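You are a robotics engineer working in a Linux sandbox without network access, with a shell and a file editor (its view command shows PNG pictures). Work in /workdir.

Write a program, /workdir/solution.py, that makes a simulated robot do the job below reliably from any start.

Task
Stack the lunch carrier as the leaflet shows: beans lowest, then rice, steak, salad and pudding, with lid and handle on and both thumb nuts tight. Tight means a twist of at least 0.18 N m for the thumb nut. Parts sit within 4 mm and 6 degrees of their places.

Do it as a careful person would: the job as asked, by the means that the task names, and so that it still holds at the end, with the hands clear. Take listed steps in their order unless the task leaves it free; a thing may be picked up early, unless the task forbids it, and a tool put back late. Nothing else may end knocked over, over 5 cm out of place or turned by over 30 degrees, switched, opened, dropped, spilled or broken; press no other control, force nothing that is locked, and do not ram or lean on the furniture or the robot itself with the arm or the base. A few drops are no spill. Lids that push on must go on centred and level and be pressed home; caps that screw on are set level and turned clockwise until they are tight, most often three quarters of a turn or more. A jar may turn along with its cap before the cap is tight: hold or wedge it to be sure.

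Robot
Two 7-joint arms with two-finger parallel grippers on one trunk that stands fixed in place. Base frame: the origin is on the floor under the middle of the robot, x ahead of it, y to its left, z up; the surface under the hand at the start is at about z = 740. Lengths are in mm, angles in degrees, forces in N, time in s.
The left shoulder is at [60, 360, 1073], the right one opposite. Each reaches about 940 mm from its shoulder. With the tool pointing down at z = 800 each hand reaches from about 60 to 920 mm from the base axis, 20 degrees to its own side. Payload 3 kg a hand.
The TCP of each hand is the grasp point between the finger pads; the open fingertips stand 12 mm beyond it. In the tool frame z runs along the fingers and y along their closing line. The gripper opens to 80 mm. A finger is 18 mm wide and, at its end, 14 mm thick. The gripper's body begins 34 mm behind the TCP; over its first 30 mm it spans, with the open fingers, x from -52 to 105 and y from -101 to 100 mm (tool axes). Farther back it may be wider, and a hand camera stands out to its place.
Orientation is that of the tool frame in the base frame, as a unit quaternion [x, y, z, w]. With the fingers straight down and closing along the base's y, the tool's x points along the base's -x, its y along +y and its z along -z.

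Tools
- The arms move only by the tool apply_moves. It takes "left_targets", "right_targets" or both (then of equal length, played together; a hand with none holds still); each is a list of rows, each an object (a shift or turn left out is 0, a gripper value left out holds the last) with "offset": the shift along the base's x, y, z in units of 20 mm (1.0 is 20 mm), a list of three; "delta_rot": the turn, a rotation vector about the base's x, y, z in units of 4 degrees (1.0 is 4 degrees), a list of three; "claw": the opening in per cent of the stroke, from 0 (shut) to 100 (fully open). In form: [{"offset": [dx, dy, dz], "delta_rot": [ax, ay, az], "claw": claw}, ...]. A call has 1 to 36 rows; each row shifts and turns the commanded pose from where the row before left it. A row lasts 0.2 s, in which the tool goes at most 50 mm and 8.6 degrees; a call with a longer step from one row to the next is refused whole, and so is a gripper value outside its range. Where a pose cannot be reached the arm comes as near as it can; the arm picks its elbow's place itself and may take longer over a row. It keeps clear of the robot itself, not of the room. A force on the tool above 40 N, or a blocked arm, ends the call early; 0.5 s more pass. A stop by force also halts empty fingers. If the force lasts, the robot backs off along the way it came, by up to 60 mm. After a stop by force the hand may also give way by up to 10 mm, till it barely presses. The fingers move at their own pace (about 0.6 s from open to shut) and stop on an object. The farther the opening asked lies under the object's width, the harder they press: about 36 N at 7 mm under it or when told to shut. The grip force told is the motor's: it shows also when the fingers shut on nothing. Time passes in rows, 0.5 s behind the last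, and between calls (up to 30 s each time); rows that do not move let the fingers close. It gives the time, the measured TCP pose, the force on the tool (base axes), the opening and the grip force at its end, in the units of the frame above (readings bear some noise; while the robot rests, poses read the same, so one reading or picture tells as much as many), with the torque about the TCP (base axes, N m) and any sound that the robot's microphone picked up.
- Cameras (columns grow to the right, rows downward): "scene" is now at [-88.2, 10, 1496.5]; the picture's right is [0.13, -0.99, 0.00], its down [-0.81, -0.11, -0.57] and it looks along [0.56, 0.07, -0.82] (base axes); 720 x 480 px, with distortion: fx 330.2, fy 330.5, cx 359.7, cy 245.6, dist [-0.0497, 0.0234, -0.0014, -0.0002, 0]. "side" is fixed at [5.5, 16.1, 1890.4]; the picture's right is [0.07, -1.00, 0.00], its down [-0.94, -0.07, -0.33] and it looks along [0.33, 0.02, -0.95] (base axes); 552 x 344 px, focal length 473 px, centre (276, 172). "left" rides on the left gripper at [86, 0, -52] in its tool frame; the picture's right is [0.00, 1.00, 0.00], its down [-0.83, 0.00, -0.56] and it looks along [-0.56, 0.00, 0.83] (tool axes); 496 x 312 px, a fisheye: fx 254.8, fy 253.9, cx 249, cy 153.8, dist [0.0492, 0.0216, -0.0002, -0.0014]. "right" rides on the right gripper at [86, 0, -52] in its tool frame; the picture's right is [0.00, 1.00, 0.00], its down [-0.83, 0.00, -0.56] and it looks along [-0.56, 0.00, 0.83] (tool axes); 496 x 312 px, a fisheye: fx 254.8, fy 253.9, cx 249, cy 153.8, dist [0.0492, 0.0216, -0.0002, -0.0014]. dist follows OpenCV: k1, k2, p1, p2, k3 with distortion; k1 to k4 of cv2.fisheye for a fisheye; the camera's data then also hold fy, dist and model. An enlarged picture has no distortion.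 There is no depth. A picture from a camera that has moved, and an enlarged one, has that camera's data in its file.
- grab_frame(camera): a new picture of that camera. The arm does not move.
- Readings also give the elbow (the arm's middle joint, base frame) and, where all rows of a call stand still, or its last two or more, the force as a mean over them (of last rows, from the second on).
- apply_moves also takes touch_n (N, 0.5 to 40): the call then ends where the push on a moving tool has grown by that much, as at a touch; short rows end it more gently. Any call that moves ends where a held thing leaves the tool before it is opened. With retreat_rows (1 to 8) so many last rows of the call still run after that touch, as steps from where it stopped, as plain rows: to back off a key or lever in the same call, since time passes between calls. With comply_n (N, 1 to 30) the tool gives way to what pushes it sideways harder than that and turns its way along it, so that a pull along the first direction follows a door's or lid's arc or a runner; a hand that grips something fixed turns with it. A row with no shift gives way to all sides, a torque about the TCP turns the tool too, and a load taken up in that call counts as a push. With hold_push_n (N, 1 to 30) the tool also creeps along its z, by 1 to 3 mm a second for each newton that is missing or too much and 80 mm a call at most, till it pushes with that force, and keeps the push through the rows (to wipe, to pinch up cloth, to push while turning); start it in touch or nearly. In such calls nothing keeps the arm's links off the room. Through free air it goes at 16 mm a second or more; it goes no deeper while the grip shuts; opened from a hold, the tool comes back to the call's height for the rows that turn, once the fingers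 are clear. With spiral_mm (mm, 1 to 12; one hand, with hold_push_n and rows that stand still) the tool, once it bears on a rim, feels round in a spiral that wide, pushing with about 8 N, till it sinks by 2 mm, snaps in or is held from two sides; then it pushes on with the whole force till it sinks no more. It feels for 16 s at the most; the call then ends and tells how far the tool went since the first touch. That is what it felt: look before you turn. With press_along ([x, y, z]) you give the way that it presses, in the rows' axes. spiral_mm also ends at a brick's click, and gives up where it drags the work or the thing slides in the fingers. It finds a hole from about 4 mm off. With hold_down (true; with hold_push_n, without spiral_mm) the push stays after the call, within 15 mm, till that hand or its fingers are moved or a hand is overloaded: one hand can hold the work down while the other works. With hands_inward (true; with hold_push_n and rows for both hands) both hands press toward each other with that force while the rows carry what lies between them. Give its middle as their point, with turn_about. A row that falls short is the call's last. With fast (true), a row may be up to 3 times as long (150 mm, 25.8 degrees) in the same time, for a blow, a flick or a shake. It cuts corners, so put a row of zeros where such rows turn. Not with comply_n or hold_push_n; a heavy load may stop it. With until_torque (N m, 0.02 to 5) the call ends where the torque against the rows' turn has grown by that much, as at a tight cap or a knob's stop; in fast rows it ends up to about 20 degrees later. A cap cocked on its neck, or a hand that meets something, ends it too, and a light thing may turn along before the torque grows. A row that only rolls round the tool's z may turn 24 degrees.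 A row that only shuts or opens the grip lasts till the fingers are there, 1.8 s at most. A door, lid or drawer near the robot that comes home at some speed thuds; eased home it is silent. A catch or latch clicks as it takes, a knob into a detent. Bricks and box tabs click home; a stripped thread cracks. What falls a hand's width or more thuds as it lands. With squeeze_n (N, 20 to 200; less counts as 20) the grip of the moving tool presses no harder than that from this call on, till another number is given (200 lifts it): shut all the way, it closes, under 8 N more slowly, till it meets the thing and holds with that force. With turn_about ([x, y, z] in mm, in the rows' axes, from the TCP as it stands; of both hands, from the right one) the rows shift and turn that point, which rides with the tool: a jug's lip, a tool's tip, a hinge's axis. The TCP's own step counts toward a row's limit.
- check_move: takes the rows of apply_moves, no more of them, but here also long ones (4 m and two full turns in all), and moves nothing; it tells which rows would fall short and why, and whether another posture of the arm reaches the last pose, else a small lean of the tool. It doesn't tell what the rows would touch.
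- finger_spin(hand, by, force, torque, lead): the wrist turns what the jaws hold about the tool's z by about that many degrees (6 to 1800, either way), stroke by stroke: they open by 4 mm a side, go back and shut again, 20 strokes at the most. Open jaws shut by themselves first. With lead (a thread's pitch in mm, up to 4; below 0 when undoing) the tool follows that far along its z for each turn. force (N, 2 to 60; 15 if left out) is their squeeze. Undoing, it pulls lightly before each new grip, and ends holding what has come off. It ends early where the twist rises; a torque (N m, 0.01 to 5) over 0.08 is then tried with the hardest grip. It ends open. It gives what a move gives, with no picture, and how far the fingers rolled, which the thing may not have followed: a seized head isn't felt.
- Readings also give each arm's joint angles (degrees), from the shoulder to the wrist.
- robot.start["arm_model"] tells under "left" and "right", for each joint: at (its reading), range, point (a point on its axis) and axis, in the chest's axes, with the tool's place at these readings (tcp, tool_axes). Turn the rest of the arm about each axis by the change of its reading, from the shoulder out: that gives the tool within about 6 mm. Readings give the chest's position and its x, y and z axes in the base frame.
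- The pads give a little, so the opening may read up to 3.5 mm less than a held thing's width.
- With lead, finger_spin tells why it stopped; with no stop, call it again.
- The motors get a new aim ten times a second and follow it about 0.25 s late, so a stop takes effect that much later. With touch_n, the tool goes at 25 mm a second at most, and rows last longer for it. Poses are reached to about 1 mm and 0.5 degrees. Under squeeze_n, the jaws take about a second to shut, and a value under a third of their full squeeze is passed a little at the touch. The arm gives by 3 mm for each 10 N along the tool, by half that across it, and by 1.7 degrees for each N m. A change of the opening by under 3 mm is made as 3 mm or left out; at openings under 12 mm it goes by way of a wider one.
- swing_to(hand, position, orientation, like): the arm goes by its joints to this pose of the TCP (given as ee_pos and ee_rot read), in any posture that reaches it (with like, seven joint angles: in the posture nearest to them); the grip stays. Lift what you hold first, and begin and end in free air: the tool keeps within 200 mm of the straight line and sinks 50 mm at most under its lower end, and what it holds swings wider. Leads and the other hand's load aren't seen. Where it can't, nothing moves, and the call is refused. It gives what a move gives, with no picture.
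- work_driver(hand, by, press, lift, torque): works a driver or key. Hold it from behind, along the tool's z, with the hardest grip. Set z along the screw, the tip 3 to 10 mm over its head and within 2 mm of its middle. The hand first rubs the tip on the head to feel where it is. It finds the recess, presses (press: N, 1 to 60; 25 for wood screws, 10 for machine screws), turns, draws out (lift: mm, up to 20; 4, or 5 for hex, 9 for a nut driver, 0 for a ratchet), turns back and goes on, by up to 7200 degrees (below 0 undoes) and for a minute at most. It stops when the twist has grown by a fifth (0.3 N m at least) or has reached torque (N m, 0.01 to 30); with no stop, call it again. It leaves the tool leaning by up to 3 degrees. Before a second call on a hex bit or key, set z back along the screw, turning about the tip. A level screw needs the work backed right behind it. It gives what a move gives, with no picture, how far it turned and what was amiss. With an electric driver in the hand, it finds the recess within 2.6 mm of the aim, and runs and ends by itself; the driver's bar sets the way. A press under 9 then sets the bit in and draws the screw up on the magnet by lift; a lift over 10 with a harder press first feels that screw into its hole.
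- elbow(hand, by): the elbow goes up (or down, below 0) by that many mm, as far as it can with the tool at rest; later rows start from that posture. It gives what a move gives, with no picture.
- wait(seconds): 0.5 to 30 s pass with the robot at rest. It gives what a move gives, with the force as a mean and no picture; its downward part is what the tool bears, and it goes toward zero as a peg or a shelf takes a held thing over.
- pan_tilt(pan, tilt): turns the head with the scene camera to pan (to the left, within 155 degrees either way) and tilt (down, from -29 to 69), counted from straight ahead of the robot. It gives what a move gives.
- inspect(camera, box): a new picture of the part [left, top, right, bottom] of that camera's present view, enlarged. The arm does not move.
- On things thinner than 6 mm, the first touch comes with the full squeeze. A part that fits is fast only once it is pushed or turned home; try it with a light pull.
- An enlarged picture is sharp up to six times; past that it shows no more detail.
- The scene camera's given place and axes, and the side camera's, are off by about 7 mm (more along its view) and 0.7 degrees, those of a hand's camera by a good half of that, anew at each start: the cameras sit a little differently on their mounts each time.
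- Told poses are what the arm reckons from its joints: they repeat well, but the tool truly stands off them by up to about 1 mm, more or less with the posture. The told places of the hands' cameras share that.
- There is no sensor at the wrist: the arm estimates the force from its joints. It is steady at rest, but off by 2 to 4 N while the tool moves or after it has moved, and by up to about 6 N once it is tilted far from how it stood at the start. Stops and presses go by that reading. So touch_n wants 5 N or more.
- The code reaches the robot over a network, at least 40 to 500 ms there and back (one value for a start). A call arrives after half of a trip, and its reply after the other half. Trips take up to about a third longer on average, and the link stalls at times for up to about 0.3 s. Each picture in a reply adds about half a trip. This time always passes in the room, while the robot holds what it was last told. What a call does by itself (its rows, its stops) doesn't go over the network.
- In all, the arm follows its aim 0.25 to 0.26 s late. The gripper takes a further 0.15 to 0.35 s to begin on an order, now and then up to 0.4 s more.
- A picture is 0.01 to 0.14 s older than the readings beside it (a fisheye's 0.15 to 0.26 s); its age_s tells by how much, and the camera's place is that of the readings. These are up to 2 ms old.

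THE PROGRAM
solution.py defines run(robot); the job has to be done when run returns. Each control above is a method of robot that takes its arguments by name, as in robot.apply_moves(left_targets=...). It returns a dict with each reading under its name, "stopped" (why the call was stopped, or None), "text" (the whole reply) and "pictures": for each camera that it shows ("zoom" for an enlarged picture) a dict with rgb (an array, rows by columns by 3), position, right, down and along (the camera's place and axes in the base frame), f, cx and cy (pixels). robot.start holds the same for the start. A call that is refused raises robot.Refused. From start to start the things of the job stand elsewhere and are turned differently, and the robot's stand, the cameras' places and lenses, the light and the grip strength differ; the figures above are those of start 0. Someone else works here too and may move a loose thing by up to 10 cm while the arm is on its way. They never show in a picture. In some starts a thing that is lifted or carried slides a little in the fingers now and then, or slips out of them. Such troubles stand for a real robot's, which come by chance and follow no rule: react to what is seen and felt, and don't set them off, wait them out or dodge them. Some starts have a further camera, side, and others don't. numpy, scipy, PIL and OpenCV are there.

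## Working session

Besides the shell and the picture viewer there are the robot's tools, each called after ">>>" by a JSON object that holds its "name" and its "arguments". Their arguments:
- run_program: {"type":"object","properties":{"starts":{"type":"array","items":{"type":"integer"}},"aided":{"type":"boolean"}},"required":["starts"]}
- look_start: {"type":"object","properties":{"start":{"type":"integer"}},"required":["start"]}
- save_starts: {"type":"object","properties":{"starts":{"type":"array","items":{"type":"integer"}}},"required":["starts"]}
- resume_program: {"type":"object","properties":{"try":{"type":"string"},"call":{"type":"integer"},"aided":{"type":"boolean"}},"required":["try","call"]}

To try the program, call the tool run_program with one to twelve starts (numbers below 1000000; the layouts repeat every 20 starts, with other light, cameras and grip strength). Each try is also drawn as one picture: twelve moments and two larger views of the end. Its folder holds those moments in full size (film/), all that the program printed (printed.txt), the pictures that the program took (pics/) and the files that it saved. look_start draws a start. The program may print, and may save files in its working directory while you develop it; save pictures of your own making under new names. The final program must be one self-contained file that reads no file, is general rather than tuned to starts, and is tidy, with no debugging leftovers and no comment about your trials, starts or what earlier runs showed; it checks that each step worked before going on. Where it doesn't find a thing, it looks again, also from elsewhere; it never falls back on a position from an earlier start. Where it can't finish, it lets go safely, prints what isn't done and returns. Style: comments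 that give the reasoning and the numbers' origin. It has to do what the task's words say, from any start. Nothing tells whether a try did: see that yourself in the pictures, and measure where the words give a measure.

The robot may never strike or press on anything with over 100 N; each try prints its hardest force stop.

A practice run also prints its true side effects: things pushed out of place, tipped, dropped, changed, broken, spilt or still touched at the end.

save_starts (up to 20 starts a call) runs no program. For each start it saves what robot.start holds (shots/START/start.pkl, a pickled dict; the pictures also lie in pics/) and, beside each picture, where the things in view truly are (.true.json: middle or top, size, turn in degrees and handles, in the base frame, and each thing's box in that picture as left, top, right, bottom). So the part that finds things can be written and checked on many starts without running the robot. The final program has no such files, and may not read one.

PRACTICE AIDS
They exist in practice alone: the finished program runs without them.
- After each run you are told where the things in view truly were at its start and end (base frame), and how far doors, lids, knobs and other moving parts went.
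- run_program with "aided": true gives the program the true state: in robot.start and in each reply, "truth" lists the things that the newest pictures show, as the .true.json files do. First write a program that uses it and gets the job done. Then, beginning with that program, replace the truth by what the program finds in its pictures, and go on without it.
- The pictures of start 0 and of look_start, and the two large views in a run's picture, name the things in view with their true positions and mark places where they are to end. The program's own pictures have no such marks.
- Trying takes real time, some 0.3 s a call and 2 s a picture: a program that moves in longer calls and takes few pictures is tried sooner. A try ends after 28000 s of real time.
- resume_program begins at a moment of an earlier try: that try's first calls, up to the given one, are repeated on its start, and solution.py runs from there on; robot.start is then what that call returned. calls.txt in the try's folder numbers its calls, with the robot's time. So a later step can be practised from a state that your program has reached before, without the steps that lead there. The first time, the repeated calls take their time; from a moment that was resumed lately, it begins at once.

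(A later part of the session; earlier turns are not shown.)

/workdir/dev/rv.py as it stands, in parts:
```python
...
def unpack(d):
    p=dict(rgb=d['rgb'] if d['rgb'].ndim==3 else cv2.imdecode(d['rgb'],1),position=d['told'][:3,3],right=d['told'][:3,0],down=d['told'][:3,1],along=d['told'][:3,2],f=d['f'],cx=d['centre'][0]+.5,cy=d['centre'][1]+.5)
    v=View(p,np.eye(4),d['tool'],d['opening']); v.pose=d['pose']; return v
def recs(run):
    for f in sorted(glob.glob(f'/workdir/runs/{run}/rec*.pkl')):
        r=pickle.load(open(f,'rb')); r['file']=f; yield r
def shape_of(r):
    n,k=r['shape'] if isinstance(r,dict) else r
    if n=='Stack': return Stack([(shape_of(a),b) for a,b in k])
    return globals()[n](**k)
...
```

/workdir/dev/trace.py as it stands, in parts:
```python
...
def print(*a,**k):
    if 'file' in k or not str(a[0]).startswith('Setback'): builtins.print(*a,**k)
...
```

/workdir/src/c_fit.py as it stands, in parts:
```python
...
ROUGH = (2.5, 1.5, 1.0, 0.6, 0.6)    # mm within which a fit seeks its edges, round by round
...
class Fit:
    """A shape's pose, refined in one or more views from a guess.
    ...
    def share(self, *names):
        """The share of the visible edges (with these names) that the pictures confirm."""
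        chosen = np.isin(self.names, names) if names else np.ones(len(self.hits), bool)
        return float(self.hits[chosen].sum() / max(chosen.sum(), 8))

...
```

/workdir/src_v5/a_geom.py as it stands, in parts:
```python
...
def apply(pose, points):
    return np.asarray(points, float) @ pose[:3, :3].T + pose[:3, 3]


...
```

```bash
cd /workdir && grep -H "leant" runs/0{2[0-9]}_*/trace.txt | cut -c1-220 | head; grep -n "entered\|held\|setback\|aligned\|lowered" runs/028_start42/trace.txt | tail -90 | cut -c1-230
```

```text
38:113 t202/515 lowered r F [1.4, -0.3, -2.2] T 0.21 w 4.4 g 44.1 z 825.2 yaw -90 off -0.18
48:137 t231/568 held r steak pan share 0.67 hole 0.90 ear 0.88 err [-1.3, 0.9, -0.3] -0.4 tilt 0.6/0 slid [-0.34, 0.84, 0.69, -0.01, 0.36, 0.66]
50:144 t240/594 held r steak pan share 0.65 hole 0.84 ear 0.84 err [-0.7, 0.3, -0.4] -0.3 tilt 0.1/0 slid [-0.03, -0.1, 0.05, -0.12, -0.05, 0.07]
51:144 t240/594 aligned r miss 0.98
52:147 t244/604 held r steak pan share 0.71 hole 0.81 ear 0.94 err [-1.6, 0.3, -0.6] -0.2 tilt 0.4/0 slid [0.19, 0.09, -0.34, -0.09, -0.35, -0.2]
53:147 t244/604 entered r off [[-1.06, -0.11, -8.63], [-0.61, -0.11, -9.66]] shift [0.0, 0.0]
54:149 t251/621 held r steak pan share 0.63 hole 0.78 ear 0.84 err [-0.8, 1.0, -0.8] -0.9 tilt 0.4/0 slid [-0.27, -0.24, 0.52, 0.15, 0.35, 0.26]
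55:149 t251/621 lowered r F [-0.4, -0.2, -0.3] T 0.22 w 4.4 g 43.8 z 863.0 yaw -90 off -0.82
65:175 t287/685 held l salad pan share 0.74 hole 0.96 ear 0.91 err [0.0, -0.3, -0.7] -0.3 tilt 0.2/0 slid [-0.23, 0.75, -0.18, 0.03, -0.35, 0.14]
67:182 t298/715 held l salad pan share 0.71 hole 1.00 ear 0.87 err [-0.2, 0.4, -0.7] 0.1 tilt 0.2/0 slid [0.03, -0.02, -0.05, -0.15, -0.0, 0.05]
68:182 t298/715 aligned l miss 0.28
69:184 t302/725 held l salad pan share 0.70 hole 0.83 ear 0.87 err [-0.2, 0.1, -0.9] 0.1 tilt 0.2/0 slid [-0.02, -0.0, 0.05, 0.03, 0.01, -0.02]
70:184 t302/725 entered l off [[-0.18, -0.27, -8.81], [-0.06, -0.27, -9.0]] shift [0.0, 0.0]
71:186 t307/737 held l salad pan share 0.70 hole 0.83 ear 0.80 err [-0.2, 0.1, 0.0] 0.0 tilt 0.2/0 slid [-0.06, -0.0, 0.02, 0.02, 0.02, 0.07]
72:186 t307/737 lowered l F [0.4, 0.0, 0.5] T 0.33 w 4.4 g 44.3 z 900.7 yaw 90 off 0.49
82:210 t334/803 held l pudding pan share 0.79 hole 1.00 ear 0.85 err [0.3, 0.9, -0.8] -0.0 tilt 0.6/0 slid [-0.17, -0.69, -0.53, 0.25, 0.35, 0.03]
84:217 t344/820 held l pudding pan share 0.77 hole 1.00 ear 0.89 err [0.6, 0.4, -1.0] -0.0 tilt 0.2/0 slid [-0.07, 0.04, 0.07, 0.12, 0.05, -0.08]
85:217 t344/820 aligned l miss 0.46
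86:219 t347/824 held l pudding pan share 0.77 hole 1.00 ear 0.85 err [0.4, 0.3, -0.4] -0.0 tilt 0.4/1 slid [0.02, -0.08, -0.04, 0.01, -0.0, 0.02]
87:219 t347/824 entered l off [[-0.8, -0.06, -8.26], [-0.81, -0.06, -8.91]] shift [0.0, 0.0]
88:221 t350/831 held l pudding pan share 0.75 hole 0.92 ear 0.85 err [-0.2, 0.3, -1.1] -0.1 tilt 0.3/0 slid [0.06, -0.06, -0.11, -0.02, -0.06, 0.05]
89:221 t350/831 lowered l F [-0.5, -1.6, 0.3] T 0.11 w 4.4 g 43.7 z 938.4 yaw 90 off 0.27
99:247 t389/909 held r lid share 0.84 hole 0.75 ear 0.74 err [-0.8, 1.2, -1.2] -0.8 tilt 0.2/0 slid [-0.77, 0.14, 0.44, 0.07, 0.32, -0.19]
100:   ! 248 t392.9 swing_to stopped (right hand): the held thing left the tool; the commanded pose []
101:248 t393/918 setback the lid slipped out of the fingers  at [568.0, -96.0, 802.0] stack [454.0, 101.0] LANDED [([578.0, -113.0, 752.0], 0, -107.0)] 
110:295 t465/1069 held l lid share 0.81 hole 0.55 ear 1.00 err [0.2, 0.6, -1.1] -0.6 tilt 0.3/0 slid [-0.11, 0.0, 0.7, 0.47, -0.01, 0.21]
112:303 t476/1100 held l lid share 0.79 hole 0.55 ear 0.94 err [0.4, -0.4, -0.5] 0.2 tilt 0.4/1 slid [0.06, -0.05, 0.1, -0.22, -0.06, 0.02]
113:303 t476/1100 aligned l miss 0.75
114:306 t479/1109 held l lid share 0.82 hole 0.58 ear 0.96 err [0.2, 0.2, -0.9] -0.2 tilt 0.2/0 slid [-0.06, 0.04, -0.05, 0.1, 0.03, -0.0]
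115:306 t479/1109 entered l off [[0.15, 0.92, -8.79], [-0.3, 0.92, -9.19]] shift [0.0, 0.0]
116:308 t482/1117 held l lid share 0.65 hole 0.71 ear 0.81 err [0.5, 0.6, -0.4] 0.4 tilt 0.4/0 slid [0.35, 0.06, -0.16, 0.12, 0.1, -0.0]
117:308 t482/1117 lowered l F [-0.8, 0.5, 1.9] T 0.15 w 31.0 g 43.7 z 962.2 yaw 91 off 1.1
127:332 t512/1189 held l handle share 0.91 hole 1.00 ear 1.00 err [0.5, 0.2, -0.3] -0.1 tilt 1.1/0 slid [-0.87, 0.03, -0.76, -0.16, 0.73, 0.15]
129:339 t522/1219 held l handle share 0.96 hole 0.81 ear 0.97 err [0.0, 0.6, -0.3] 0.1 tilt 0.3/1 slid [0.49, 0.02, -0.25, -0.09, 0.21, -0.33]
130:339 t522/1219 aligned l miss 0.67
131:341 t525/1226 held l handle share 0.91 hole 0.73 ear 0.84 err [-0.3, 0.6, 0.3] 0.5 tilt 0.1/1 slid [0.45, 0.15, -0.39, -0.15, 0.2, -0.33]
132:341 t525/1226 entered l off [[-1.31, 0.39, -8.69], [-0.02, 0.4, -8.36]] shift [0.0, 0.0]
133:343 t528/1234 held l handle share 0.89 hole 0.83 ear 0.71 err [-0.4, 0.6, 0.5] 1.0 tilt 0.2/1 slid [0.13, -0.01, -0.07, -0.1, -0.26, -0.06]
134:343 t528/1234 lowered l F [-0.4, -0.9, 1.5] T 0.11 w 61.8 g 43.4 z 992.0 yaw 179 off 1.18
143:366 t560/1295 held l first thumb nut share 0.98 hole 1.00 ear 0.00 err [0.1, 0.8, -1.0]  tilt 0.4/0 slid [-0.61, 0.01, -0.08, 0.09, -0.56, 0.0]
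145:374 t571/1314 held l first thumb nut share 1.00 hole 1.00 ear 0.00 err [0.5, 0.0, -0.7]  tilt 0.5/0 slid [-0.3, -0.0, 0.25, 0.31, -0.31, -0.0]
146:374 t571/1314 aligned l miss 0.22
147:376 t574/1318 held l first thumb nut share 0.98 hole 1.00 ear 0.00 err [0.8, -0.0, -0.6]  tilt 0.7/1 slid [0.17, -0.04, -0.12, -0.54, -0.15, -0.0]
148:376 t574/1318 entered l off [[-0.36, -0.29, -9.55]] shift [0.0, 0.0]
149:378 t575/1326 held l first thumb nut share 1.00 hole 1.00 ear 0.00 err [0.6, 0.0, -1.4]  tilt 0.1/1 slid [-0.16, -0.01, 0.09, 0.24, -0.08, 0.0]
150:378 t575/1326 lowered l F [-1.6, -0.8, 1.1] T 0.13 w 24.9 g 42.3 z 985.7 yaw 89 off 0.12
200:526 t790/1997 setback the fingers don't get to the second thumb nut  
208:571 t863/2136 held l second thumb nut share 0.96 hole 1.00 ear 0.00 err [-0.1, 1.0, -1.2]  tilt 0.6/0 slid [-0.37, 0.02, 0.34, 0.04, -0.51, 0.0]
210:578 t875/2168 held l second thumb nut share 0.95 hole 1.00 ear 0.00 err [-0.2, 0.1, -0.6]  tilt 0.1/0 slid [-0.34, 0.01, 0.06, 0.07, -0.09, -0.0]
211:578 t875/2168 aligned l miss 1.46
212:581 t878/2179 held l second thumb nut share 0.68 hole 0.97 ear 0.00 err [0.3, -4.2, -3.3]  tilt 1.8/0 slid [-4.16, -0.02, 2.42, 0.23, -1.68, -0.0]
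213:581 t878/2179 entered l off [[-0.46, -3.95, -11.11]] shift [0.0, 0.0]
214:584 t881/2182 held l second thumb nut share 0.96 hole 1.00 ear 0.00 err [0.2, -0.1, -1.0]  tilt 1.4/2 slid [3.82, -0.05, -2.32, -0.25, 1.46, -0.0]
215:584 t881/2182 aligned l miss 3.82
216:586 t883/2185 held l second thumb nut share 0.95 hole 1.00 ear 0.00 err [0.1, 0.4, -0.6]  tilt 0.2/1 slid [0.29, 0.09, -0.23, 0.22, 0.15, -0.0]
217:586 t883/2185 aligned l miss 0.34
218:588 t885/2189 held l second thumb nut share 0.95 hole 1.00 ear 0.00 err [0.9, 0.3, -1.1]  tilt 0.5/1 slid [0.12, -0.01, -0.13, -0.05, 0.28, -0.0]
219:588 t885/2189 entered l off [[0.09, 0.14, -0.97]] shift [-1.3, 0.0]
220:591 t888/2195 held l second thumb nut share 0.93 hole 1.00 ear 0.00 err [0.6, -0.1, -1.3]  tilt 0.7/0 slid [-0.22, -0.02, 0.2, -0.11, -0.39, -0.0]
221:591 t888/2195 aligned l miss 0.15
222:593 t891/2209 held l second thumb nut share 0.63 hole 0.87 ear 0.00 err [0.6, -4.9, -4.0]  tilt 1.7/0 slid [-4.86, -0.05, 2.75, 0.01, -1.43, -0.0]
223:593 t891/2209 entered l off [[-0.08, -5.9, -11.82]] shift [1.3, 0.0]
224:596 t894/2218 held l second thumb nut share 0.98 hole 1.00 ear 0.00 err [0.7, 0.3, -1.2]  tilt 1.7/2 slid [4.61, -0.02, -2.74, -0.21, 1.44, -0.0]
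225:596 t894/2218 aligned l miss 4.96
226:598 t895/2224 held l second thumb nut share 0.96 hole 1.00 ear 0.00 err [0.8, 0.1, -0.5]  tilt 0.4/1 slid [0.31, 0.05, -0.24, 0.09, 0.17, 0.0]
227:598 t895/2224 aligned l miss 0.79
228:601 t898/2237 held l second thumb nut share 0.93 hole 1.00 ear 0.00 err [0.5, 0.9, -0.6]  tilt 0.6/0 slid [0.13, 0.04, -0.12, 0.28, 0.21, -0.0]
229:601 t898/2237 entered l off [[-0.61, 0.35, -2.38]] shift [0.0, 1.3]
230:604 t901/2246 held l second thumb nut share 0.97 hole 1.00 ear 0.00 err [0.7, 0.9, -0.7]  tilt 0.1/0 slid [-0.02, -0.02, 0.02, -0.13, -0.0, -0.0]
231:604 t901/2247 aligned l miss 0.37
232:606 t904/2258 held l second thumb nut share 0.63 hole 0.83 ear 0.00 err [0.2, -5.7, -3.3]  tilt 2.2/0 slid [-5.37, -0.1, 3.12, -0.09, -2.02, -0.0]
233:606 t904/2258 entered l off [[0.82, -5.47, -12.09]] shift [0.0, -1.3]
234:609 t907/2268 held l second thumb nut share 0.97 hole 1.00 ear 0.00 err [-0.0, -0.3, -1.3]  tilt 1.9/2 slid [4.76, 0.03, -2.88, -0.18, 1.6, -0.0]
235:609 t907/2268 aligned l miss 5.05
236:611 t908/2274 held l second thumb nut share 0.95 hole 1.00 ear 0.00 err [-0.0, -0.2, -1.2]  tilt 0.5/1 slid [0.3, 0.02, -0.21, 0.14, 0.27, 0.0]
237:611 t908/2274 aligned l miss 0.94
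238:614 t912/2286 held l second thumb nut share 0.91 hole 1.00 ear 0.00 err [0.2, 0.4, -1.1]  tilt 0.1/0 slid [0.12, 0.06, -0.14, 0.26, 0.12, -0.0]
239:614 t912/2286 entered l off [[0.33, -0.54, 0.05]] shift [-2.6, 0.0]
240:617 t914/2295 held l second thumb nut share 0.96 hole 1.00 ear 0.00 err [-0.0, 0.5, -0.3]  tilt 0.2/0 slid [-0.04, -0.01, 0.06, -0.19, -0.14, -0.0]
241:617 t914/2295 aligned l miss 0.65
242:619 t917/2306 held l second thumb nut share 0.96 hole 1.00 ear 0.00 err [-0.0, 0.3, -0.9]  tilt 0.3/1 slid [0.07, 0.01, -0.06, 0.09, 0.05, -0.0]
243:619 t917/2306 entered l off [[0.3, 0.26, 0.24]] shift [2.6, 0.0]
244:620 t919/2309 setback the second thumb nut catches on a rod's tip  
252:649 t964/2386 held l second thumb nut share 1.00 hole 1.00 ear 0.00 err [0.6, 0.1, -1.0]  tilt 0.5/0 slid [-0.63, 0.02, 0.05, -0.03, -0.51, 0.0]
254:656 t973/2406 held l second thumb nut share 0.98 hole 1.00 ear 0.00 err [0.8, 0.1, -0.6]  tilt 0.1/0 slid [-0.11, -0.03, 0.08, 0.01, -0.03, 0.0]
255:656 t973/2406 aligned l miss 0.45
256:658 t976/2417 held l second thumb nut share 0.71 hole 1.00 ear 0.00 err [0.0, -2.7, -2.3]  tilt 1.2/0 slid [-2.82, 0.11, 1.62, 0.51, -1.01, 0.0]
257:658 t976/2417 entered l off [[-0.42, -3.33, -11.13]] shift [0.0, 0.0]
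258:660 t978/2425 held l second thumb nut share 0.70 hole 0.87 ear 0.00 err [0.6, -7.3, -5.5]  tilt 1.8/1 slid [-4.33, 0.27, 2.64, 0.49, -1.46, -0.01]
259:660 t978/2425 lowered l F [0.9, -4.6, 0.8] T 0.04 w 26.4 g 43.9 z 988.0 yaw 91 off -1.82grep: runs/0{2[0-9]}_*/trace.txt: No such file or directory
```

```bash
cd /workdir && cat src/c_fit.py
```

```text
# --------------------------------------------------------------------------------------------
# Fitting edge models to pictures
# --------------------------------------------------------------------------------------------

FULL_EDGE = 0.12     # a step in log brightness that is surely an edge
FAINT_EDGE = 0.025   # a step no larger than the table's speckle gives along a line
ROUGH = (2.5, 1.5, 1.0, 0.6, 0.6)    # mm within which a fit seeks its edges, round by round
FINE = (1.0, 0.6, 0.5)


def camera_pose(picture):
    """The told pose of a picture's camera: x to the right, y down, z along the view."""
    pose = np.eye(4)
    u, _, vt = np.linalg.svd(np.stack([picture[k] for k in ("right", "down", "along")], 1))
    pose[:3, :3], pose[:3, 3] = u @ vt, picture["position"]
    return pose


class View:
    """An enlarged, hence undistorted, picture. mount corrects the camera's told pose."""

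    def __init__(self, picture, mount=np.eye(4), tool=None, opening=0.0):
        self.told = camera_pose(picture)
        self.pose = self.told @ mount
        self.tool, self.opening = tool, opening
        self.f = float(picture["f"])
        # The told centre counts from the picture's corner, the arrays from a pixel's middle.
        self.centre = np.array([picture["cx"], picture["cy"]], np.float32) - 0.5
        self.rgb = picture["rgb"].astype(np.float32)
        self.size = np.array(self.rgb.shape[1::-1])
        # On a log scale an edge counts by its ratio of brightness, whatever the exposure;
        # the added 20 levels keep the grain in dark places from counting.
        self.tone = cv2.GaussianBlur(np.log(self.rgb + 20), (0, 0), 0.8)
        self.fields = {}

    def grain(self, blur):
        """Edge directions, as (cos, sin) of twice their angle, seen at a blur in pixels.

        A clean edge gives length 1; speckle and food, with edges every way, give about 0.
        Returns the field and the factor by which it is smaller than the picture.
        """
        level = max(0, round(2 * math.log2(blur)))
        if level not in self.fields:
            shrink = 2 ** (level / 2)
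            small = cv2.resize(self.tone, None, fx=1 / shrink, fy=1 / shrink,
                               interpolation=cv2.INTER_AREA)
            gx, gy = (cv2.Sobel(small, cv2.CV_32F, *d, scale=0.25) for d in ((1, 0), (0, 1)))
            tensor = np.stack([gx * gx - gy * gy, 2 * gx * gy, gx * gx + gy * gy], 2).mean(3)
            tensor = cv2.GaussianBlur(tensor, (0, 0), 0.7)
            self.fields[level] = tensor[..., :2] / (tensor[..., 2:] + (FULL_EDGE / 2) ** 2), shrink
        return self.fields[level]

    def project(self, seen):
        """Pixels of points given in the camera's own frame."""
        return self.f * seen[..., :2] / np.maximum(seen[..., 2:], 1.0) + self.centre

    def pixels(self, points):
        return self.project(apply(inverse(self.pose), points))

    def swept(self, points, shifts):
        """Pixels of the points at each of many shifts: shifts by points by 2."""
        into = inverse(self.pose)
        return self.project(apply(into, points).astype(np.float32)[None]
                            + (shifts @ into[:3, :3].T).astype(np.float32)[:, None])

    def discord(self, shape, pose, shifts):
        """How far the colours speak against the shape at each shift; close up, edges suffice."""
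        return 0.0

    def covers(self, pixels, margin=2):
        return np.all((pixels >= margin) & (pixels <= self.size - 1 - margin), axis=-1)

    def behind_hand(self, points):
        """Which of the points the camera's own fingers or gripper hide."""
        if self.tool is None:
            return np.zeros(len(points), bool)
        into_tool = inverse(self.tool)
        return hidden(apply(into_tool, points), apply(into_tool, self.pose[:3, 3]),
                      hand_solids(self.opening))


def sample(image, pixels, border=cv2.BORDER_REPLICATE):
    pixels = np.asarray(pixels, np.float32)
    return cv2.remap(image, pixels[..., 0], pixels[..., 1], cv2.INTER_LINEAR, borderMode=border)


def hidden(points, eye, solids):
    """Which points one of the solids hides from the eye."""
    ray = eye - points
    ray[np.abs(ray) < 1e-6] = 1e-6
    out = np.zeros(len(points), bool)
    for low, high, is_round in solids:
        near, far = np.sort([(low - points) / ray, (high - points) / ray], axis=0)
        if is_round:
            off, flat = points[:, :2] - np.add(low, high)[:2] / 2, ray[:, :2]
            a, b = dot(flat, flat), dot(off, flat)
            root = np.sqrt(np.maximum(b * b - a * (dot(off, off) - (high[0] - low[0]) ** 2 / 4), 0))
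            near[:, 0], far[:, 0] = (-b - root) / a, (-b + root) / a
        out |= np.maximum(near.max(1), 0) < np.minimum(far.min(1), 1)
    return out


class Probes:
    """The visible points of a shape's edges in one view, with their normals in the picture."""

    def __init__(self, shape, view, pose, screens=()):
        """screens: further (shape, pose) that may stand in the line of sight."""
        eye = apply(inverse(pose), view.pose[:3, 3])
        edges = shape.edges(eye)
        counts = [len(e.points) for e in edges]
        points = np.vstack([e.points for e in edges])
        tangents = np.vstack([np.gradient(e.points, axis=0) for e in edges])
        world = apply(pose, points)
        pixels = view.pixels(world)
        along = unit(view.pixels(apply(pose, points + 0.01 * tangents)) - pixels)
        depth = apply(inverse(view.pose), world)[:, 2]
        keep = view.covers(pixels, 4) & (depth > 20) & ~hidden(points, eye, shape.solids)
        if shape.behind_hand:
            keep &= ~view.behind_hand(world)
        for other, place in screens:
            into = inverse(place)
            keep &= ~hidden(apply(into, world), apply(into, view.pose[:3, 3]), other.solids)
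        self.view, self.keep = view, keep
        self.points, self.pixels, self.along = points[keep], pixels[keep], along[keep]
        # With rows growing downward this normal points to the right of the edge's run.
        self.normal = np.stack([-self.along[:, 1], self.along[:, 0]], 1)
        self.scale = view.f / depth[keep]
        self.edge = np.repeat(np.arange(len(edges)), counts)[keep]
        self.sense = np.repeat([e.sense for e in edges], counts)[keep]
        self.name = np.repeat([e.name for e in edges], counts)[keep]

    def contrast(self, offsets):
        """The step in tone across each probe at these offsets (pixels) along its normal.

        Neighbours on an edge are averaged first: that cancels the table's speckle, not the edge.
        """
        grid = self.pixels[:, None] + offsets[None, :, None] * self.normal[:, None]
        step = (sample(self.view.tone, grid + self.normal[:, None])
                - sample(self.view.tone, grid - self.normal[:, None]))
        index = np.flatnonzero(self.keep)
        total, count = step.copy(), np.ones(len(step))
        for k in (1, 2):
            joined = (index[k:] - index[:-k] == k) & (self.edge[k:] == self.edge[:-k])
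            total[k:] += step[:-k] * joined[:, None, None]
            total[:-k] += step[k:] * joined[:, None, None]
            count[k:] += joined
            count[:-k] += joined
        step = total / count[:, None, None]
        strength = np.sqrt(np.mean(step ** 2, axis=2))
        return np.where(step.sum(2) * self.sense[:, None] < 0, 0.0, strength)

    def search(self, reach):
        """Find each probe's edge within reach (mm) of where it is expected."""
        self.reach = np.clip(reach * self.scale, 2.0, 60.0)
        if not len(self.points):
            self.shift = self.weight = np.zeros(0)
            return self
        width = int(self.reach.max()) + 1
        offsets = np.arange(-width, width + 1.0)
        c = self.contrast(offsets)
        peak = (c[:, 1:-1] >= c[:, :-2]) & (c[:, 1:-1] > c[:, 2:])
        away = offsets[None, 1:-1] / self.reach[:, None]
        merit = peak * np.sqrt(c[:, 1:-1]) * np.exp(-0.7 * away ** 2) * (np.abs(away) <= 1)
        rows, best = np.arange(len(c)), merit.argmax(1) + 1
        before, at, after = c[rows, best - 1], c[rows, best], c[rows, best + 1]
        self.shift = offsets[best] + 0.5 * (after - before) / np.maximum(
            2 * at - before - after, 1e-6) * (merit.max(1) > 0)
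        self.weight = np.clip(at / FULL_EDGE, 0, 1) * (at > FAINT_EDGE) * (merit.max(1) > 0)
        return self

    def misses(self, seen_from):
        """Pixels by which the edges found lie off the shape, at this pose in the camera's frame."""
        pixels = self.view.project(apply(seen_from, self.points))
        return dot(pixels - self.pixels, self.normal) - self.shift

    def hits(self):
        """Which probes have an edge within a pixel and a quarter, or 0.25 mm if that is more."""
        return (self.weight > 0) & (np.abs(self.shift) < np.maximum(1.25, 0.25 * self.scale))


def grid(step, *halves):
    """Shifts on a grid, up to each half either way along x, y and z."""
    spans = [np.arange(-round(half / step), round(half / step) + 1) * step for half in halves]
    return np.stack(np.meshgrid(*spans, indexing="ij"), -1)


def scan(shape, views, poses, step, half, rise=0.0, screens=()):
    """Matches of a shape at these poses, each shifted by up to half sideways and by rise upright.

    Returns the peaks as (score, pose), best first. The score is 1 if every edge is there,
    and about 0 by chance.
    """
    cells = grid(step, half, half, rise)
    shifts = cells.reshape(-1, 3)
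    scores = np.zeros((len(poses), len(shifts)))
    for score, pose in zip(scores, poses):
        # Edges need not be sought where the colours rule the shape out.
        against = np.broadcast_to(views[0].discord(shape, pose, shifts), len(shifts))
        likely, count = against < 0.7, 0
        for view in views if likely.any() else []:
            probes = Probes(shape, view, pose, screens)
            if not len(probes.points):
                continue
            some = slice(None, None, math.ceil(len(probes.points) / 120))
            field, shrink = view.grain(0.7 * step * np.median(probes.scale))
            pixels = view.swept(apply(pose, probes.points[some]), shifts[likely])
            found = sample(field, (pixels + 0.5) / shrink - 0.5, cv2.BORDER_CONSTANT)
            nx, ny = probes.normal[some].T
            score[likely] += found[..., 0] @ (nx * nx - ny * ny) + found[..., 1] @ (2 * nx * ny)
            count += len(nx)
        score[:] = score / max(count, 20) - against
    best = scores.max(0)
    peaks = np.flatnonzero(best == ndimage.maximum_filter(best.reshape(cells.shape[:3]), 7).ravel())
    return [(float(best[k]), shifted(poses[scores[:, k].argmax()], shifts[k]))
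            for k in peaks[np.argsort(-best[peaks])][:5]]


def adjust(probes, seen_from, x, sigma):
    """Least squares for the unknowns x, each held to zero within its sigma.

    seen_from(x) gives, for each set of probes, the shape's pose in the camera's frame.
    """
    def misses(values):
        return np.concatenate([p.misses(t) for p, t in zip(probes, seen_from(values))])

    weight = np.concatenate([p.weight for p in probes])
    reach = np.concatenate([p.reach for p in probes])
    x, free = x.copy(), np.flatnonzero(sigma)
    now = misses(x)
    slope = np.stack([(misses(x + 0.01 * np.eye(len(x))[k]) - now) / 0.01 for k in free], 1)
    prior, step = sigma[free] ** -2.0, np.zeros(len(free))
    for share in (0.6, 0.4, 0.25, 0.25, 0.25):
        # Cauchy weights drop the probes that took a neighbouring edge. Neighbours share their
        # pixels, so about five probes count as one measurement good to a pixel.
        w = 0.2 * weight / (1 + ((now + slope @ step) / np.maximum(share * reach, 0.6)) ** 2)
        step = -np.linalg.solve(slope.T @ (w[:, None] * slope) + np.diag(prior),
                                slope.T @ (w * now) + prior * x[free])
    x[free] += step
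    return x


class Fit:
    """A shape's pose, refined in one or more views from a guess.

    sigma says how far the guess may be off along and about the axes of the pivot, a pose
    that is the shape's own unless given.
    """

    def __init__(self, shape, views, guess, sigma, reaches, screens=(), pivot=None):
        x, sigma = np.zeros(6), np.array(sigma, float)
        cameras = [inverse(v.pose) for v in views]
        pivot = guess if pivot is None else pivot
        offset = inverse(pivot) @ guess

        def pose(values):
            return pivot @ rigid(values[:3], values[3:]) @ offset

        def probes(reach):
            return [Probes(shape, v, pose(x), screens).search(reach) for v in views]

        for reach in reaches:
            x = adjust(probes(reach), lambda values: [c @ pose(values) for c in cameras], x, sigma)
        final = probes(reaches[-1])
        self.pose = pose(x)
        self.hits = np.concatenate([p.hits() for p in final])
        self.names = np.concatenate([p.name for p in final])

    def share(self, *names):
        """The share of the visible edges (with these names) that the pictures confirm."""
        chosen = np.isin(self.names, names) if names else np.ones(len(self.hits), bool)
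        return float(self.hits[chosen].sum() / max(chosen.sum(), 8))

    def holds_up(self, least):
        """Whether that share is confirmed, and the ears too: a round rim fits at any turn."""
        return self.share() >= least and (np.sum(self.names == "ear") < 20 or self.share("ear") > 0.45)

    def evidence(self):
        """Ranks rival fits: a confirmed point counts for one, and a missing one for 1.5 against."""
        return self.hits.sum() - 1.5 * (~self.hits).sum()


def best_first(scored):
    return sorted(scored, key=lambda entry: -entry[0])


def headings(pose, yaws):
    """The pose at each heading in which it looks different; yaws are those of a level one."""
    return [upright(0, 0, 0, yaw) @ pose for yaw in (yaws if abs(pose[2, 2]) > 0.999 else range(0, 360, 10))]


def tumbled(shape, views, place, turn):
    """Fits of a shape that lies at about this turn from upright, within 20 mm over or under a place."""
    level, fits = turn in shape.rests, []
    poses = [shifted(pose, place) for pose in headings(shape.lying(turn), shape.yaws)]
    spins = [rigid(turn=(0, 0, yaw)) for yaw in shape.yaws if shape.core == Shape.core] or [np.eye(4)]
    nudges = [rigid(turn=t) for t in grid(4, *(0, 0, 4) if level else (4, 4, 4)).reshape(-1, 3)]
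    peaks = [pose for _, pose in scan(shape, views, poses, shape.step, 8 * shape.step, 20)[:2]]
    # On its side a part looks much the same end for end.
    if level and 45 < turn[0] < 135:
        peaks += [turned(rigid(shape.middle(pose)), 180) @ shifted(pose, -shape.middle(pose)) for pose in peaks]
    for pose in peaks:
        pose = scan(shape, views, [pose @ spin for spin in spins], 1.5, 4.5, 4.5)[0][1]
        pivot = rigid(shape.middle(pose))
        pose = scan(shape, views, [pivot @ nudge @ inverse(pivot) @ pose for nudge in nudges], 1.5, 4.5, 4.5)[0][1]
        fit = Fit(shape, views, pose, (5, 5, 5, *[0.3 if level else 5] * 2, 5), (3.5, *ROUGH), pivot=pivot)
        # Views from different postures disagree by up to a millimetre, so each also counts alone.
        singles = [Fit(shape, [view], fit.pose, (1, 1, 1, 0.3, 0.3, 0.3), ROUGH[1:]) for view in views]
        fit.hits, fit.names = (np.concatenate([getattr(f, k) for f in [fit] + singles]) for k in ("hits", "names"))
        fits.append(fit)
    return fits


class TopView(View):
    """One camera's enlarged pictures, joined as if it looked straight down at the table.

    A tint is a colour against the table's: the logs of red to green, of green to blue and of
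    brightness. The light and the camera's colour cast drop out of it.
    """
    FAR, NEAR, SIDE = 1350, 150, 1000    # bounds on the table's plane; a pixel is 1 mm there

    def __init__(self, views, table):
        eye = views[0].pose[:3, 3]
        size = (2 * self.SIDE, self.FAR - self.NEAR)
        picture = dict(position=eye, right=(0, -1, 0), down=(-1, 0, 0), along=(0, 0, -1),
                       f=eye[2] - table, cx=self.SIDE - eye[1], cy=self.FAR - eye[0])
        corners = np.array([(x, y, table) for x in (self.FAR, self.NEAR) for y in (self.SIDE, -self.SIDE)])
        in_top = np.float32([(-0.5, -0.5), (size[0] - 0.5, -0.5), (-0.5, size[1] - 0.5), np.add(size, -0.5)])
        total = np.zeros((size[1], size[0], 4), np.float32)
        for view in views:
            seen = apply(inverse(view.pose), corners)
            warp = cv2.getPerspectiveTransform(
                np.float32(view.f * seen[:, :2] / seen[:, 2:] + view.centre), in_top)
            total += cv2.warpPerspective(np.dstack([view.rgb, np.ones_like(view.rgb[..., 0])]), warp, size)
        shown = total[..., 3] > 0.5
        rgb = total[..., :3] / np.maximum(total[..., 3:], 0.5)
        middle = np.s_[self.FAR - 800:self.FAR - 240:5, self.SIDE - 620:self.SIDE + 620:5]
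        table_colour = np.median(rgb[middle][shown[middle]], axis=0)
        rgb[~shown] = table_colour
        super().__init__(dict(picture, rgb=rgb))
        self.table, self.shown = table, np.uint8(shown)
        r, g, b = cv2.split(np.log((cv2.blur(rgb, (3, 3)) + 5) / (table_colour + 5)))
        self.tints = np.dstack([r - g, g - b, (r + g + b) / 3])

    def discord(self, shape, pose, shifts):
        total = 0.0
        for points, tint in shape.patches(apply(inverse(pose), self.pose[:3, 3])):
            found = np.median(sample(self.tints, self.swept(apply(pose, points), shifts)), axis=1)
            # Shade and gloss change the brightness most, and any tint by about 0.2.
            total += np.maximum(np.linalg.norm((found - tint) * (1, 1, 0.5), axis=1) - 0.2, 0)
        return total

    def find(self, shape, lying=np.eye(4), more=(), last=None):
        """Likely places of a shape, on the table or within 100 mm of more places.

        lying is its pose when at the origin. What fell or was moved mostly lies within 150 mm
        of its last place, so farther ones score less. Returns (score, pose, place), best first.
        """
        def doubt(place):
            return 0 if last is None else max(np.linalg.norm((place - last)[:2]) - 150, 0) / 1000

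        def near(place, yaws, step, half):
            poses = [shifted(pose, place) for pose in headings(lying, yaws)]
            return [(score - doubt(pose[:3, 3]), pose, (pose @ inverse(lying))[:3, 3])
                    for score, pose in scan(shape, [self], poses, step, half)]

        def is_shown(tile):
            return sample(self.shown, self.swept(tile[None], grid(50, 100, 100, 0).reshape(-1, 3))).any()

        tiles = [*grid(200, 400, 600, 0)[1:].reshape(-1, 3) + (500, 0, self.table), *more]
        rough = best_first(peak for tile in tiles if is_shown(tile) and doubt(tile) < 0.45
                           for peak in near(tile, shape.rough_yaws, shape.step, 100))
        return best_first(near(place, shape.yaws, shape.step / 2.5, 3 * shape.step)[0]
                          for _, _, place in rough[:8 if last is None else 5])
```

```bash
cd /workdir && export OMP_NUM_THREADS=1; cat dev/rv.py | head -60; cat dev/e2.py | head -40; grep -H "leant" runs/02*/trace.txt | cut -c1-200 | head
```

```text
import sys,pickle,glob,os; sys.path.insert(0,'/workdir')
for f in sorted(glob.glob('/workdir/src/*.py')): exec(open(f).read())
src=open('/workdir/dev/geo.py').read(); exec(src[src.index('def draw'):src.index('def bead')])
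def unpack(d):
    p=dict(rgb=d['rgb'] if d['rgb'].ndim==3 else cv2.imdecode(d['rgb'],1),position=d['told'][:3,3],right=d['told'][:3,0],down=d['told'][:3,1],along=d['told'][:3,2],f=d['f'],cx=d['centre'][0]+.5,cy=d['centre'][1]+.5)
    v=View(p,np.eye(4),d['tool'],d['opening']); v.pose=d['pose']; return v
def recs(run):
    for f in sorted(glob.glob(f'/workdir/runs/{run}/rec*.pkl')):
        r=pickle.load(open(f,'rb')); r['file']=f; yield r
def shape_of(r):
    n,k=r['shape'] if isinstance(r,dict) else r
    if n=='Stack': return Stack([(shape_of(a),b) for a,b in k])
    return globals()[n](**k)
def show(rs,path='/workdir/pics/m.png',cols=4,size=380,crop=True):
    ims=[]
    for r in rs:
        for d in r['views']:
            v=unpack(d); ims.append(draw(v,[Probes(shape_of(r),v,r['pose']).search(.6)],crop=crop)); cv2.putText(ims[-1],str(r['call']),(5,40),0,1.2,(0,0,255),2)
    sheet(ims,path,cols,size)
if __name__=='__main__':
    C=[int(a) for a in sys.argv[2:]]; show([r for r in recs(sys.argv[1]) if r['call'] in C and 'shape' in r],crop=not os.environ.get('FULL'))
from rv import *
import time
cv2.setNumThreads(1)
for run in sys.argv[1:]:
  for r in recs(run):
    if r['what']!='examined' or 'pose' not in r: continue
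    T=[t for t in r['truth'] if t['name'][-3:]==r['name'][-3:] and (t['name']==r['name'] or 'pan' not in t['name'])]
    t=min(T,key=lambda t:np.linalg.norm(np.array(t['centre'])-r['place']))
    if np.linalg.norm(np.array(t['centre'])-r['place'])>30: continue
    sh=shape_of(r); V=[unpack(d) for d in r['views']]; fits=[]; t0=time.time()
    for turns in (sh.rests,sh.leanings):
        if not any(f.share()>0.85 for f in fits): fits+=[f for turn in turns for f in tumbled(sh,V,r['place'],turn)]
    fits.sort(key=lambda f:-f.evidence())
    print(run[-2:],r['call'],r['name'][:9],t['tilt'],' | '.join(f"{f.share():.2f} ear {f.share('ear'):.2f} e{f.evidence():.0f} t{tilt_of(f.pose):.0f} d{np.linalg.norm(sh.middle(f.pose)-t['centre']):.1f}" for f in fits[:3]),f'{time.time()-t0:.0f}s',flush=True)
runs/022_start15/trace.txt:   ! 407 t630.8 apply_moves stopped in row 11 (right hand): the arm was blocked (forearm on someth ['the right forearm leant on something, up to 43 N']
runs/022_start15/trace.txt:   ! 408 t633.8 apply_moves  ['the right forearm leant on something, up to 7 N']
runs/022_start15/trace.txt:   ! 427 t678.4 apply_moves stopped in row 11 (right hand): the arm was blocked (forearm on someth ['the right forearm leant on something, up to 43 N']
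runs/022_start15/trace.txt:   ! 447 t724.6 apply_moves  ['the right forearm leant on something, up to 21 N']
runs/022_start15/trace.txt:   ! 448 t726.2 apply_moves  ['the right forearm leant on something, up to 15 N']
runs/022_start15/trace.txt:   ! 449 t727.8 apply_moves  ['the right forearm leant on something, up to 11 N']
runs/024_start0/trace.txt:   ! 173 t376.5 swing_to stopped (left hand): the arm was blocked; the commanded pose is now th ['the left forearm leant on something, up to 19 N']
runs/024_start0/trace.txt:   ! 174 t379.7 apply_moves  ['the left forearm leant on something, up to 16 N']
runs/026_start16/trace.txt:   ! 294 t745.2 swing_to stopped (right hand): the arm was blocked; the commanded pose is now t ['the right forearm leant on something, up to 26 N']
runs/028_start38/trace.txt:   ! 358 t601.5 swing_to  ['the right forearm leant on something, up to 4 N']
```

```bash
cd /workdir && export OMP_NUM_THREADS=1; python3 dev/rv.py 028_start42 376 578 581 584 593 606 658 660
```

```text
(no output)
```

View /workdir/pics/m.png

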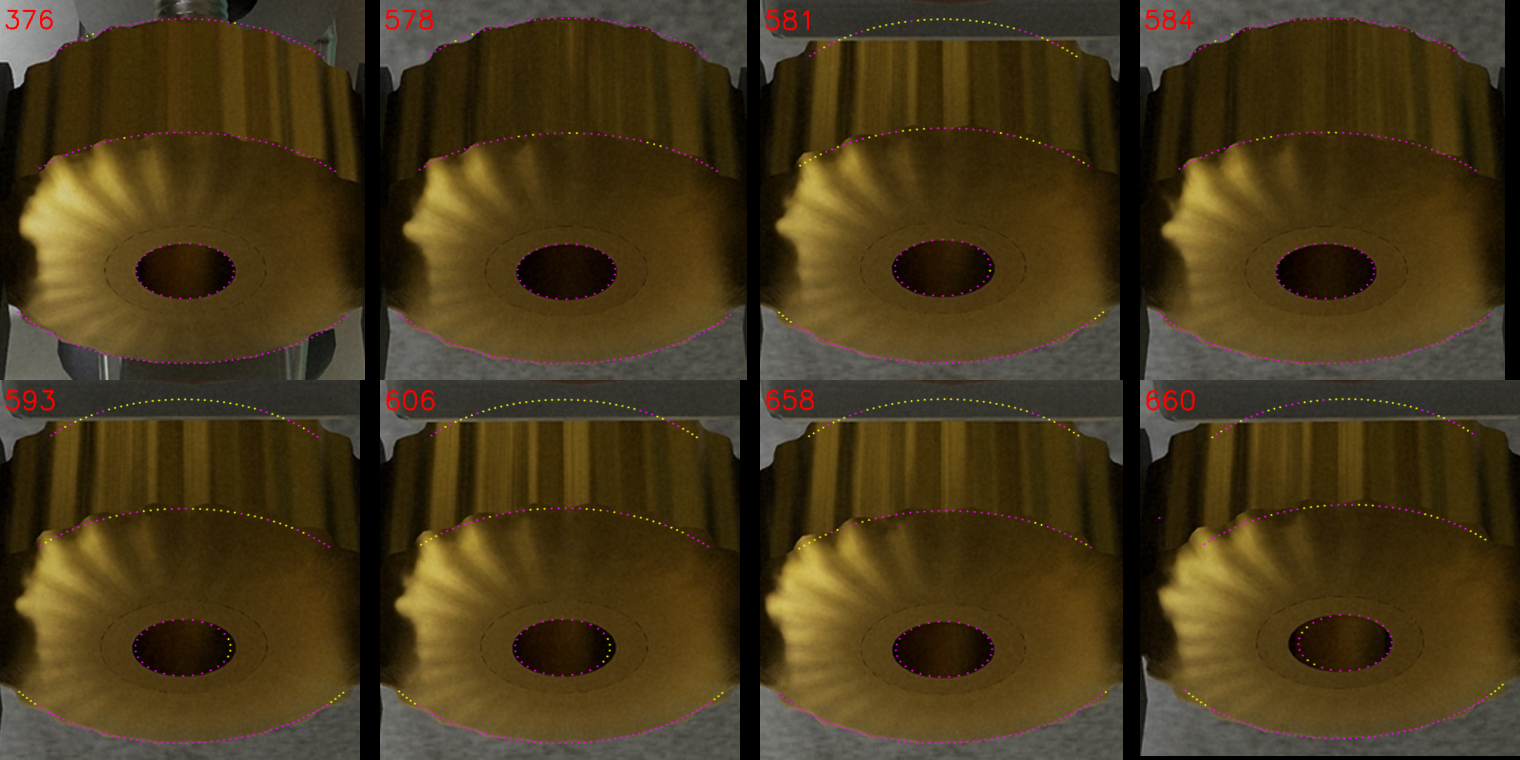

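```bash
cd /workdir && export OMP_NUM_THREADS=1; cat > dev/e3.py <<'E'
from rv import *
cv2.setNumThreads(1)
for run in sys.argv[1:]:
  R=list(recs(run)); stack=None
  for r in R:
    if r['what'] in('frame',): stack=(shape_of(r),r['guess'])
    if r['what']!='held' or 'nut' not in r['name'] or stack is None: continue
    sh=shape_of(r); v=unpack(r['views'][0])
    if r['pose'][2,3]<900: continue
    t=min([t for t in r['truth'] if t['name']=='thumb nut'],key=lambda t:np.linalg.norm(np.array(t['centre'])-r['pose'][:3,3]))
    out=[]
    for sc in ((),[stack]):
        f=Fit(sh,[v],r['guess'],(3,0.7,3,1.2,2,0),ROUGH,sc,pivot=v.tool)
        out.append(f"{f.share():.2f} n{len(f.hits)} {(apply(f.pose,(0,0,7))-t['centre']).round(1)}")
    if out[0]!=out[1]: print(run[-2:],r['call'],*out,sep=' | ',flush=True)
E
timeout 500 python3 dev/e3.py 028_start42 028_start33 028_start34 028_start36 028_start37 028_start38 028_start39 028_start40 028_start41 028_start43 028_start44
```

```text
42 | 581 | 0.68 n185 [ 0.3 -4.2 -3.3] | 0.95 n138 [ 0.2  1.1 -0.3]
42 | 593 | 0.63 n185 [ 0.6 -4.9 -4. ] | 0.94 n138 [ 0.5  1.6 -0.4]
42 | 606 | 0.63 n185 [ 0.2 -5.7 -3.3] | 0.93 n138 [0.1 1.  0.4]
42 | 658 | 0.71 n185 [ 0.  -2.7 -2.3] | 0.99 n138 [-0.1  1.6  0.1]
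42 | 660 | 0.70 n186 [ 0.6 -7.3 -5.5] | 0.99 n138 [ 0.2  1.1 -0.7]
36 | 326 | 0.84 n185 [ 0.6 -0.3  0. ] | 0.97 n138 [-1.3 -0.3  1.1]
36 | 328 | 0.75 n185 [-2.5 -0.4  1. ] | 0.98 n138 [-1.5 -0.4  0.4]
36 | 331 | 0.81 n185 [-0.6 -0.3  0.2] | 0.96 n138 [-1.1 -0.3  0.5]
37 | 654 | 0.78 n185 [-0.7  0.2 -0.6] | 0.96 n141 [-0.7 -0.5 -0.2]
40 | 365 | 0.87 n185 [ 0.3  0.7 -1.1] | 0.90 n147 [-1.   0.9 -0.4]
40 | 367 | 0.79 n185 [ 0.2  0.4 -1. ] | 0.96 n138 [-1.4  0.7 -0.1]
40 | 531 | 0.96 n185 [-0.4 -0.  -1.2] | 0.99 n156 [-0.5  0.  -1.3]
40 | 533 | 0.81 n185 [ 0.3 -1.1 -1. ] | 0.98 n138 [ 0.4 -1.2 -0.9]
41 | 332 | 0.83 n185 [ 1.1  0.1 -2.1] | 0.93 n150 [ 1.1 -0.2 -1.9]
41 | 334 | 0.74 n185 [ 0.3 -1.5 -0.8] | 0.90 n138 [ 0.3 -0.8 -1.2]
43 | 493 | 0.77 n185 [-0.1 -1.7 -0.8] | 0.94 n138 [-0.7 -0.1  0.1]
43 | 495 | 0.78 n185 [-0.5 -0.2  0.8] | 0.95 n138 [-0.3 -0.6  0.7]
44 | 459 | 0.98 n185 [ 0.1  1.4 -2.2] | 0.98 n175 [ 0.1  1.4 -2.2]
44 | 461 | 0.78 n185 [-0.1  1.  -1.8] | 1.00 n138 [ 0.   2.7 -0.8]
```

```bash
cd /workdir && sed -n 190,208p runs/028_start42/trace.txt | cut -c1-330; grep -H "would meet" runs/02*/trace.txt | cut -c1-260 | head
```

```text
507 t765/1950 checkpoint  
507 t765/1951 plan l second thumb nut strain 1.70 lean 0 
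512 t771/1962 stack l frame share 0.73 hole 0.77 ear 0.75 err [0.0, 0.4, -0.3] -0.5 tilt 0.2/0 
515 t774/1969 rod l frame share 0.88 hole 1.00 ear 0.00  off [-0.47, 0.23, -0.49]
515 t774/1969 rods l err [-0.1, 0.4, -1.3] -0.5 tilt 0.0/0 
   ! 521 t786.4 apply_moves  ['left hand out of reach, approached as far as the arm can: row 6 (row 6: the arm would meet the other arm; short by 26.0 mm and 0.0 degrees)']
522 t786/1988 located l second thumb nut share 0.95 hole 1.00 ear 0.00 err [0.2, 0.7, 0.2]  tilt 0.1/0 
   ! 523 t787.7 apply_moves  ['left hand out of reach, approached as far as the arm can: row 1 (row 1: the arm would meet the other arm; short by 28.0 mm and 0.0 degrees)']
524 t788/1992 located l second thumb nut share 0.96 hole 1.00 ear 0.00 err [0.3, 0.8, 0.3]  tilt 0.1/0 
   ! 525 t788.9 apply_moves  ['left hand out of reach, approached as far as the arm can: row 1 (row 1: the arm would meet the other arm; short by 4.0 mm and 0.0 degrees)']
526 t790/1997 setback the fingers don't get to the second thumb nut  
550 t826/2073 examined l second thumb nut views 3 share 0.91 ear 0.00 e 976 err [-0.2, 1.2, -1.6]  tilt 0.1/0 place [306.5, -381.5, 757.17]
550 t826/2073 plan l second thumb nut strain 1.69 lean 0 
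555 t839/2091 stack l frame share 0.76 hole 0.83 ear 0.68 err [-0.1, 0.3, -0.3] -0.4 tilt 0.2/0 
558 t842/2101 rod l frame share 0.91 hole 1.00 ear 0.00  off [-0.19, 0.43, -0.34]
558 t842/2101 rods l err [-0.2, 0.5, -1.2] -0.4 tilt 0.0/0 
565 t855/2119 located l second thumb nut share 0.91 hole 1.00 ear 0.00 err [0.5, 0.9, 0.0]  tilt 0.1/0 
567 t857/2123 located l second thumb nut share 0.93 hole 1.00 ear 0.00 err [0.5, 0.8, -0.3]  tilt 0.1/0 
571 t863/2136 held l second thumb nut share 0.96 hole 1.00 ear 0.00 err [-0.1, 1.0, -1.2]  tilt 0.6/0 slid [-0.37, 0.02, 0.34, 0.04, -0.51, 0.0]
runs/023_start12/trace.txt:   ! 366 t591.6 apply_moves  ['left hand out of reach, approached as far as the arm can: row 2 (row 2: the arm would meet the other arm; short by 17.0 mm and 0.0 degrees)']
runs/023_start12/trace.txt:   ! 368 t593.0 apply_moves  ['left hand out of reach, approached as far as the arm can: row 1 (row 1: the arm would meet the other arm; short by 29.0 mm and 0.0 degrees)']
runs/023_start12/trace.txt:   ! 370 t594.4 apply_moves  ['left hand out of reach, approached as far as the arm can: row 1 (row 1: the arm would meet the other arm; short by 4.0 mm and 0.0 degrees)']
runs/023_start12/trace.txt:   ! 371 t595.3 apply_moves  ['left hand out of reach, approached as far as the arm can: row 1 (row 1: the arm would meet the other arm; short by 5.0 mm and 0.0 degrees)']
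runs/023_start12/trace.txt:   ! 397 t646.2 apply_moves  ['left hand out of reach, approached as far as the arm can: row 2 (row 2: the arm would meet the other arm; short by 3.0 mm and 0.0 degrees)']
runs/023_start12/trace.txt:   ! 399 t647.6 apply_moves  ['left hand out of reach, approached as far as the arm can: row 1 (row 1: the arm would meet the other arm; short by 28.0 mm and 0.0 degrees)']
runs/023_start12/trace.txt:   ! 401 t649.0 apply_moves  ['left hand out of reach, approached as far as the arm can: row 1 (row 1: the arm would meet the other arm; short by 4.0 mm and 0.0 degrees)']
runs/023_start12/trace.txt:   ! 402 t649.9 apply_moves  ['left hand out of reach, approached as far as the arm can: row 1 (row 1: the arm would meet the other arm; short by 5.0 mm and 0.0 degrees)']
runs/023_start12/trace.txt:   ! 428 t706.6 apply_moves  ['left hand out of reach, approached as far as the arm can: row 3 (row 3: the arm would meet the other arm; short by 18.0 mm and 0.0 degrees)']
runs/023_start12/trace.txt:   ! 430 t708.0 apply_moves  ['left hand out of reach, approached as far as the arm can: row 1 (row 1: the arm would meet the other arm; short by 29.0 mm and 0.0 degrees)']
```

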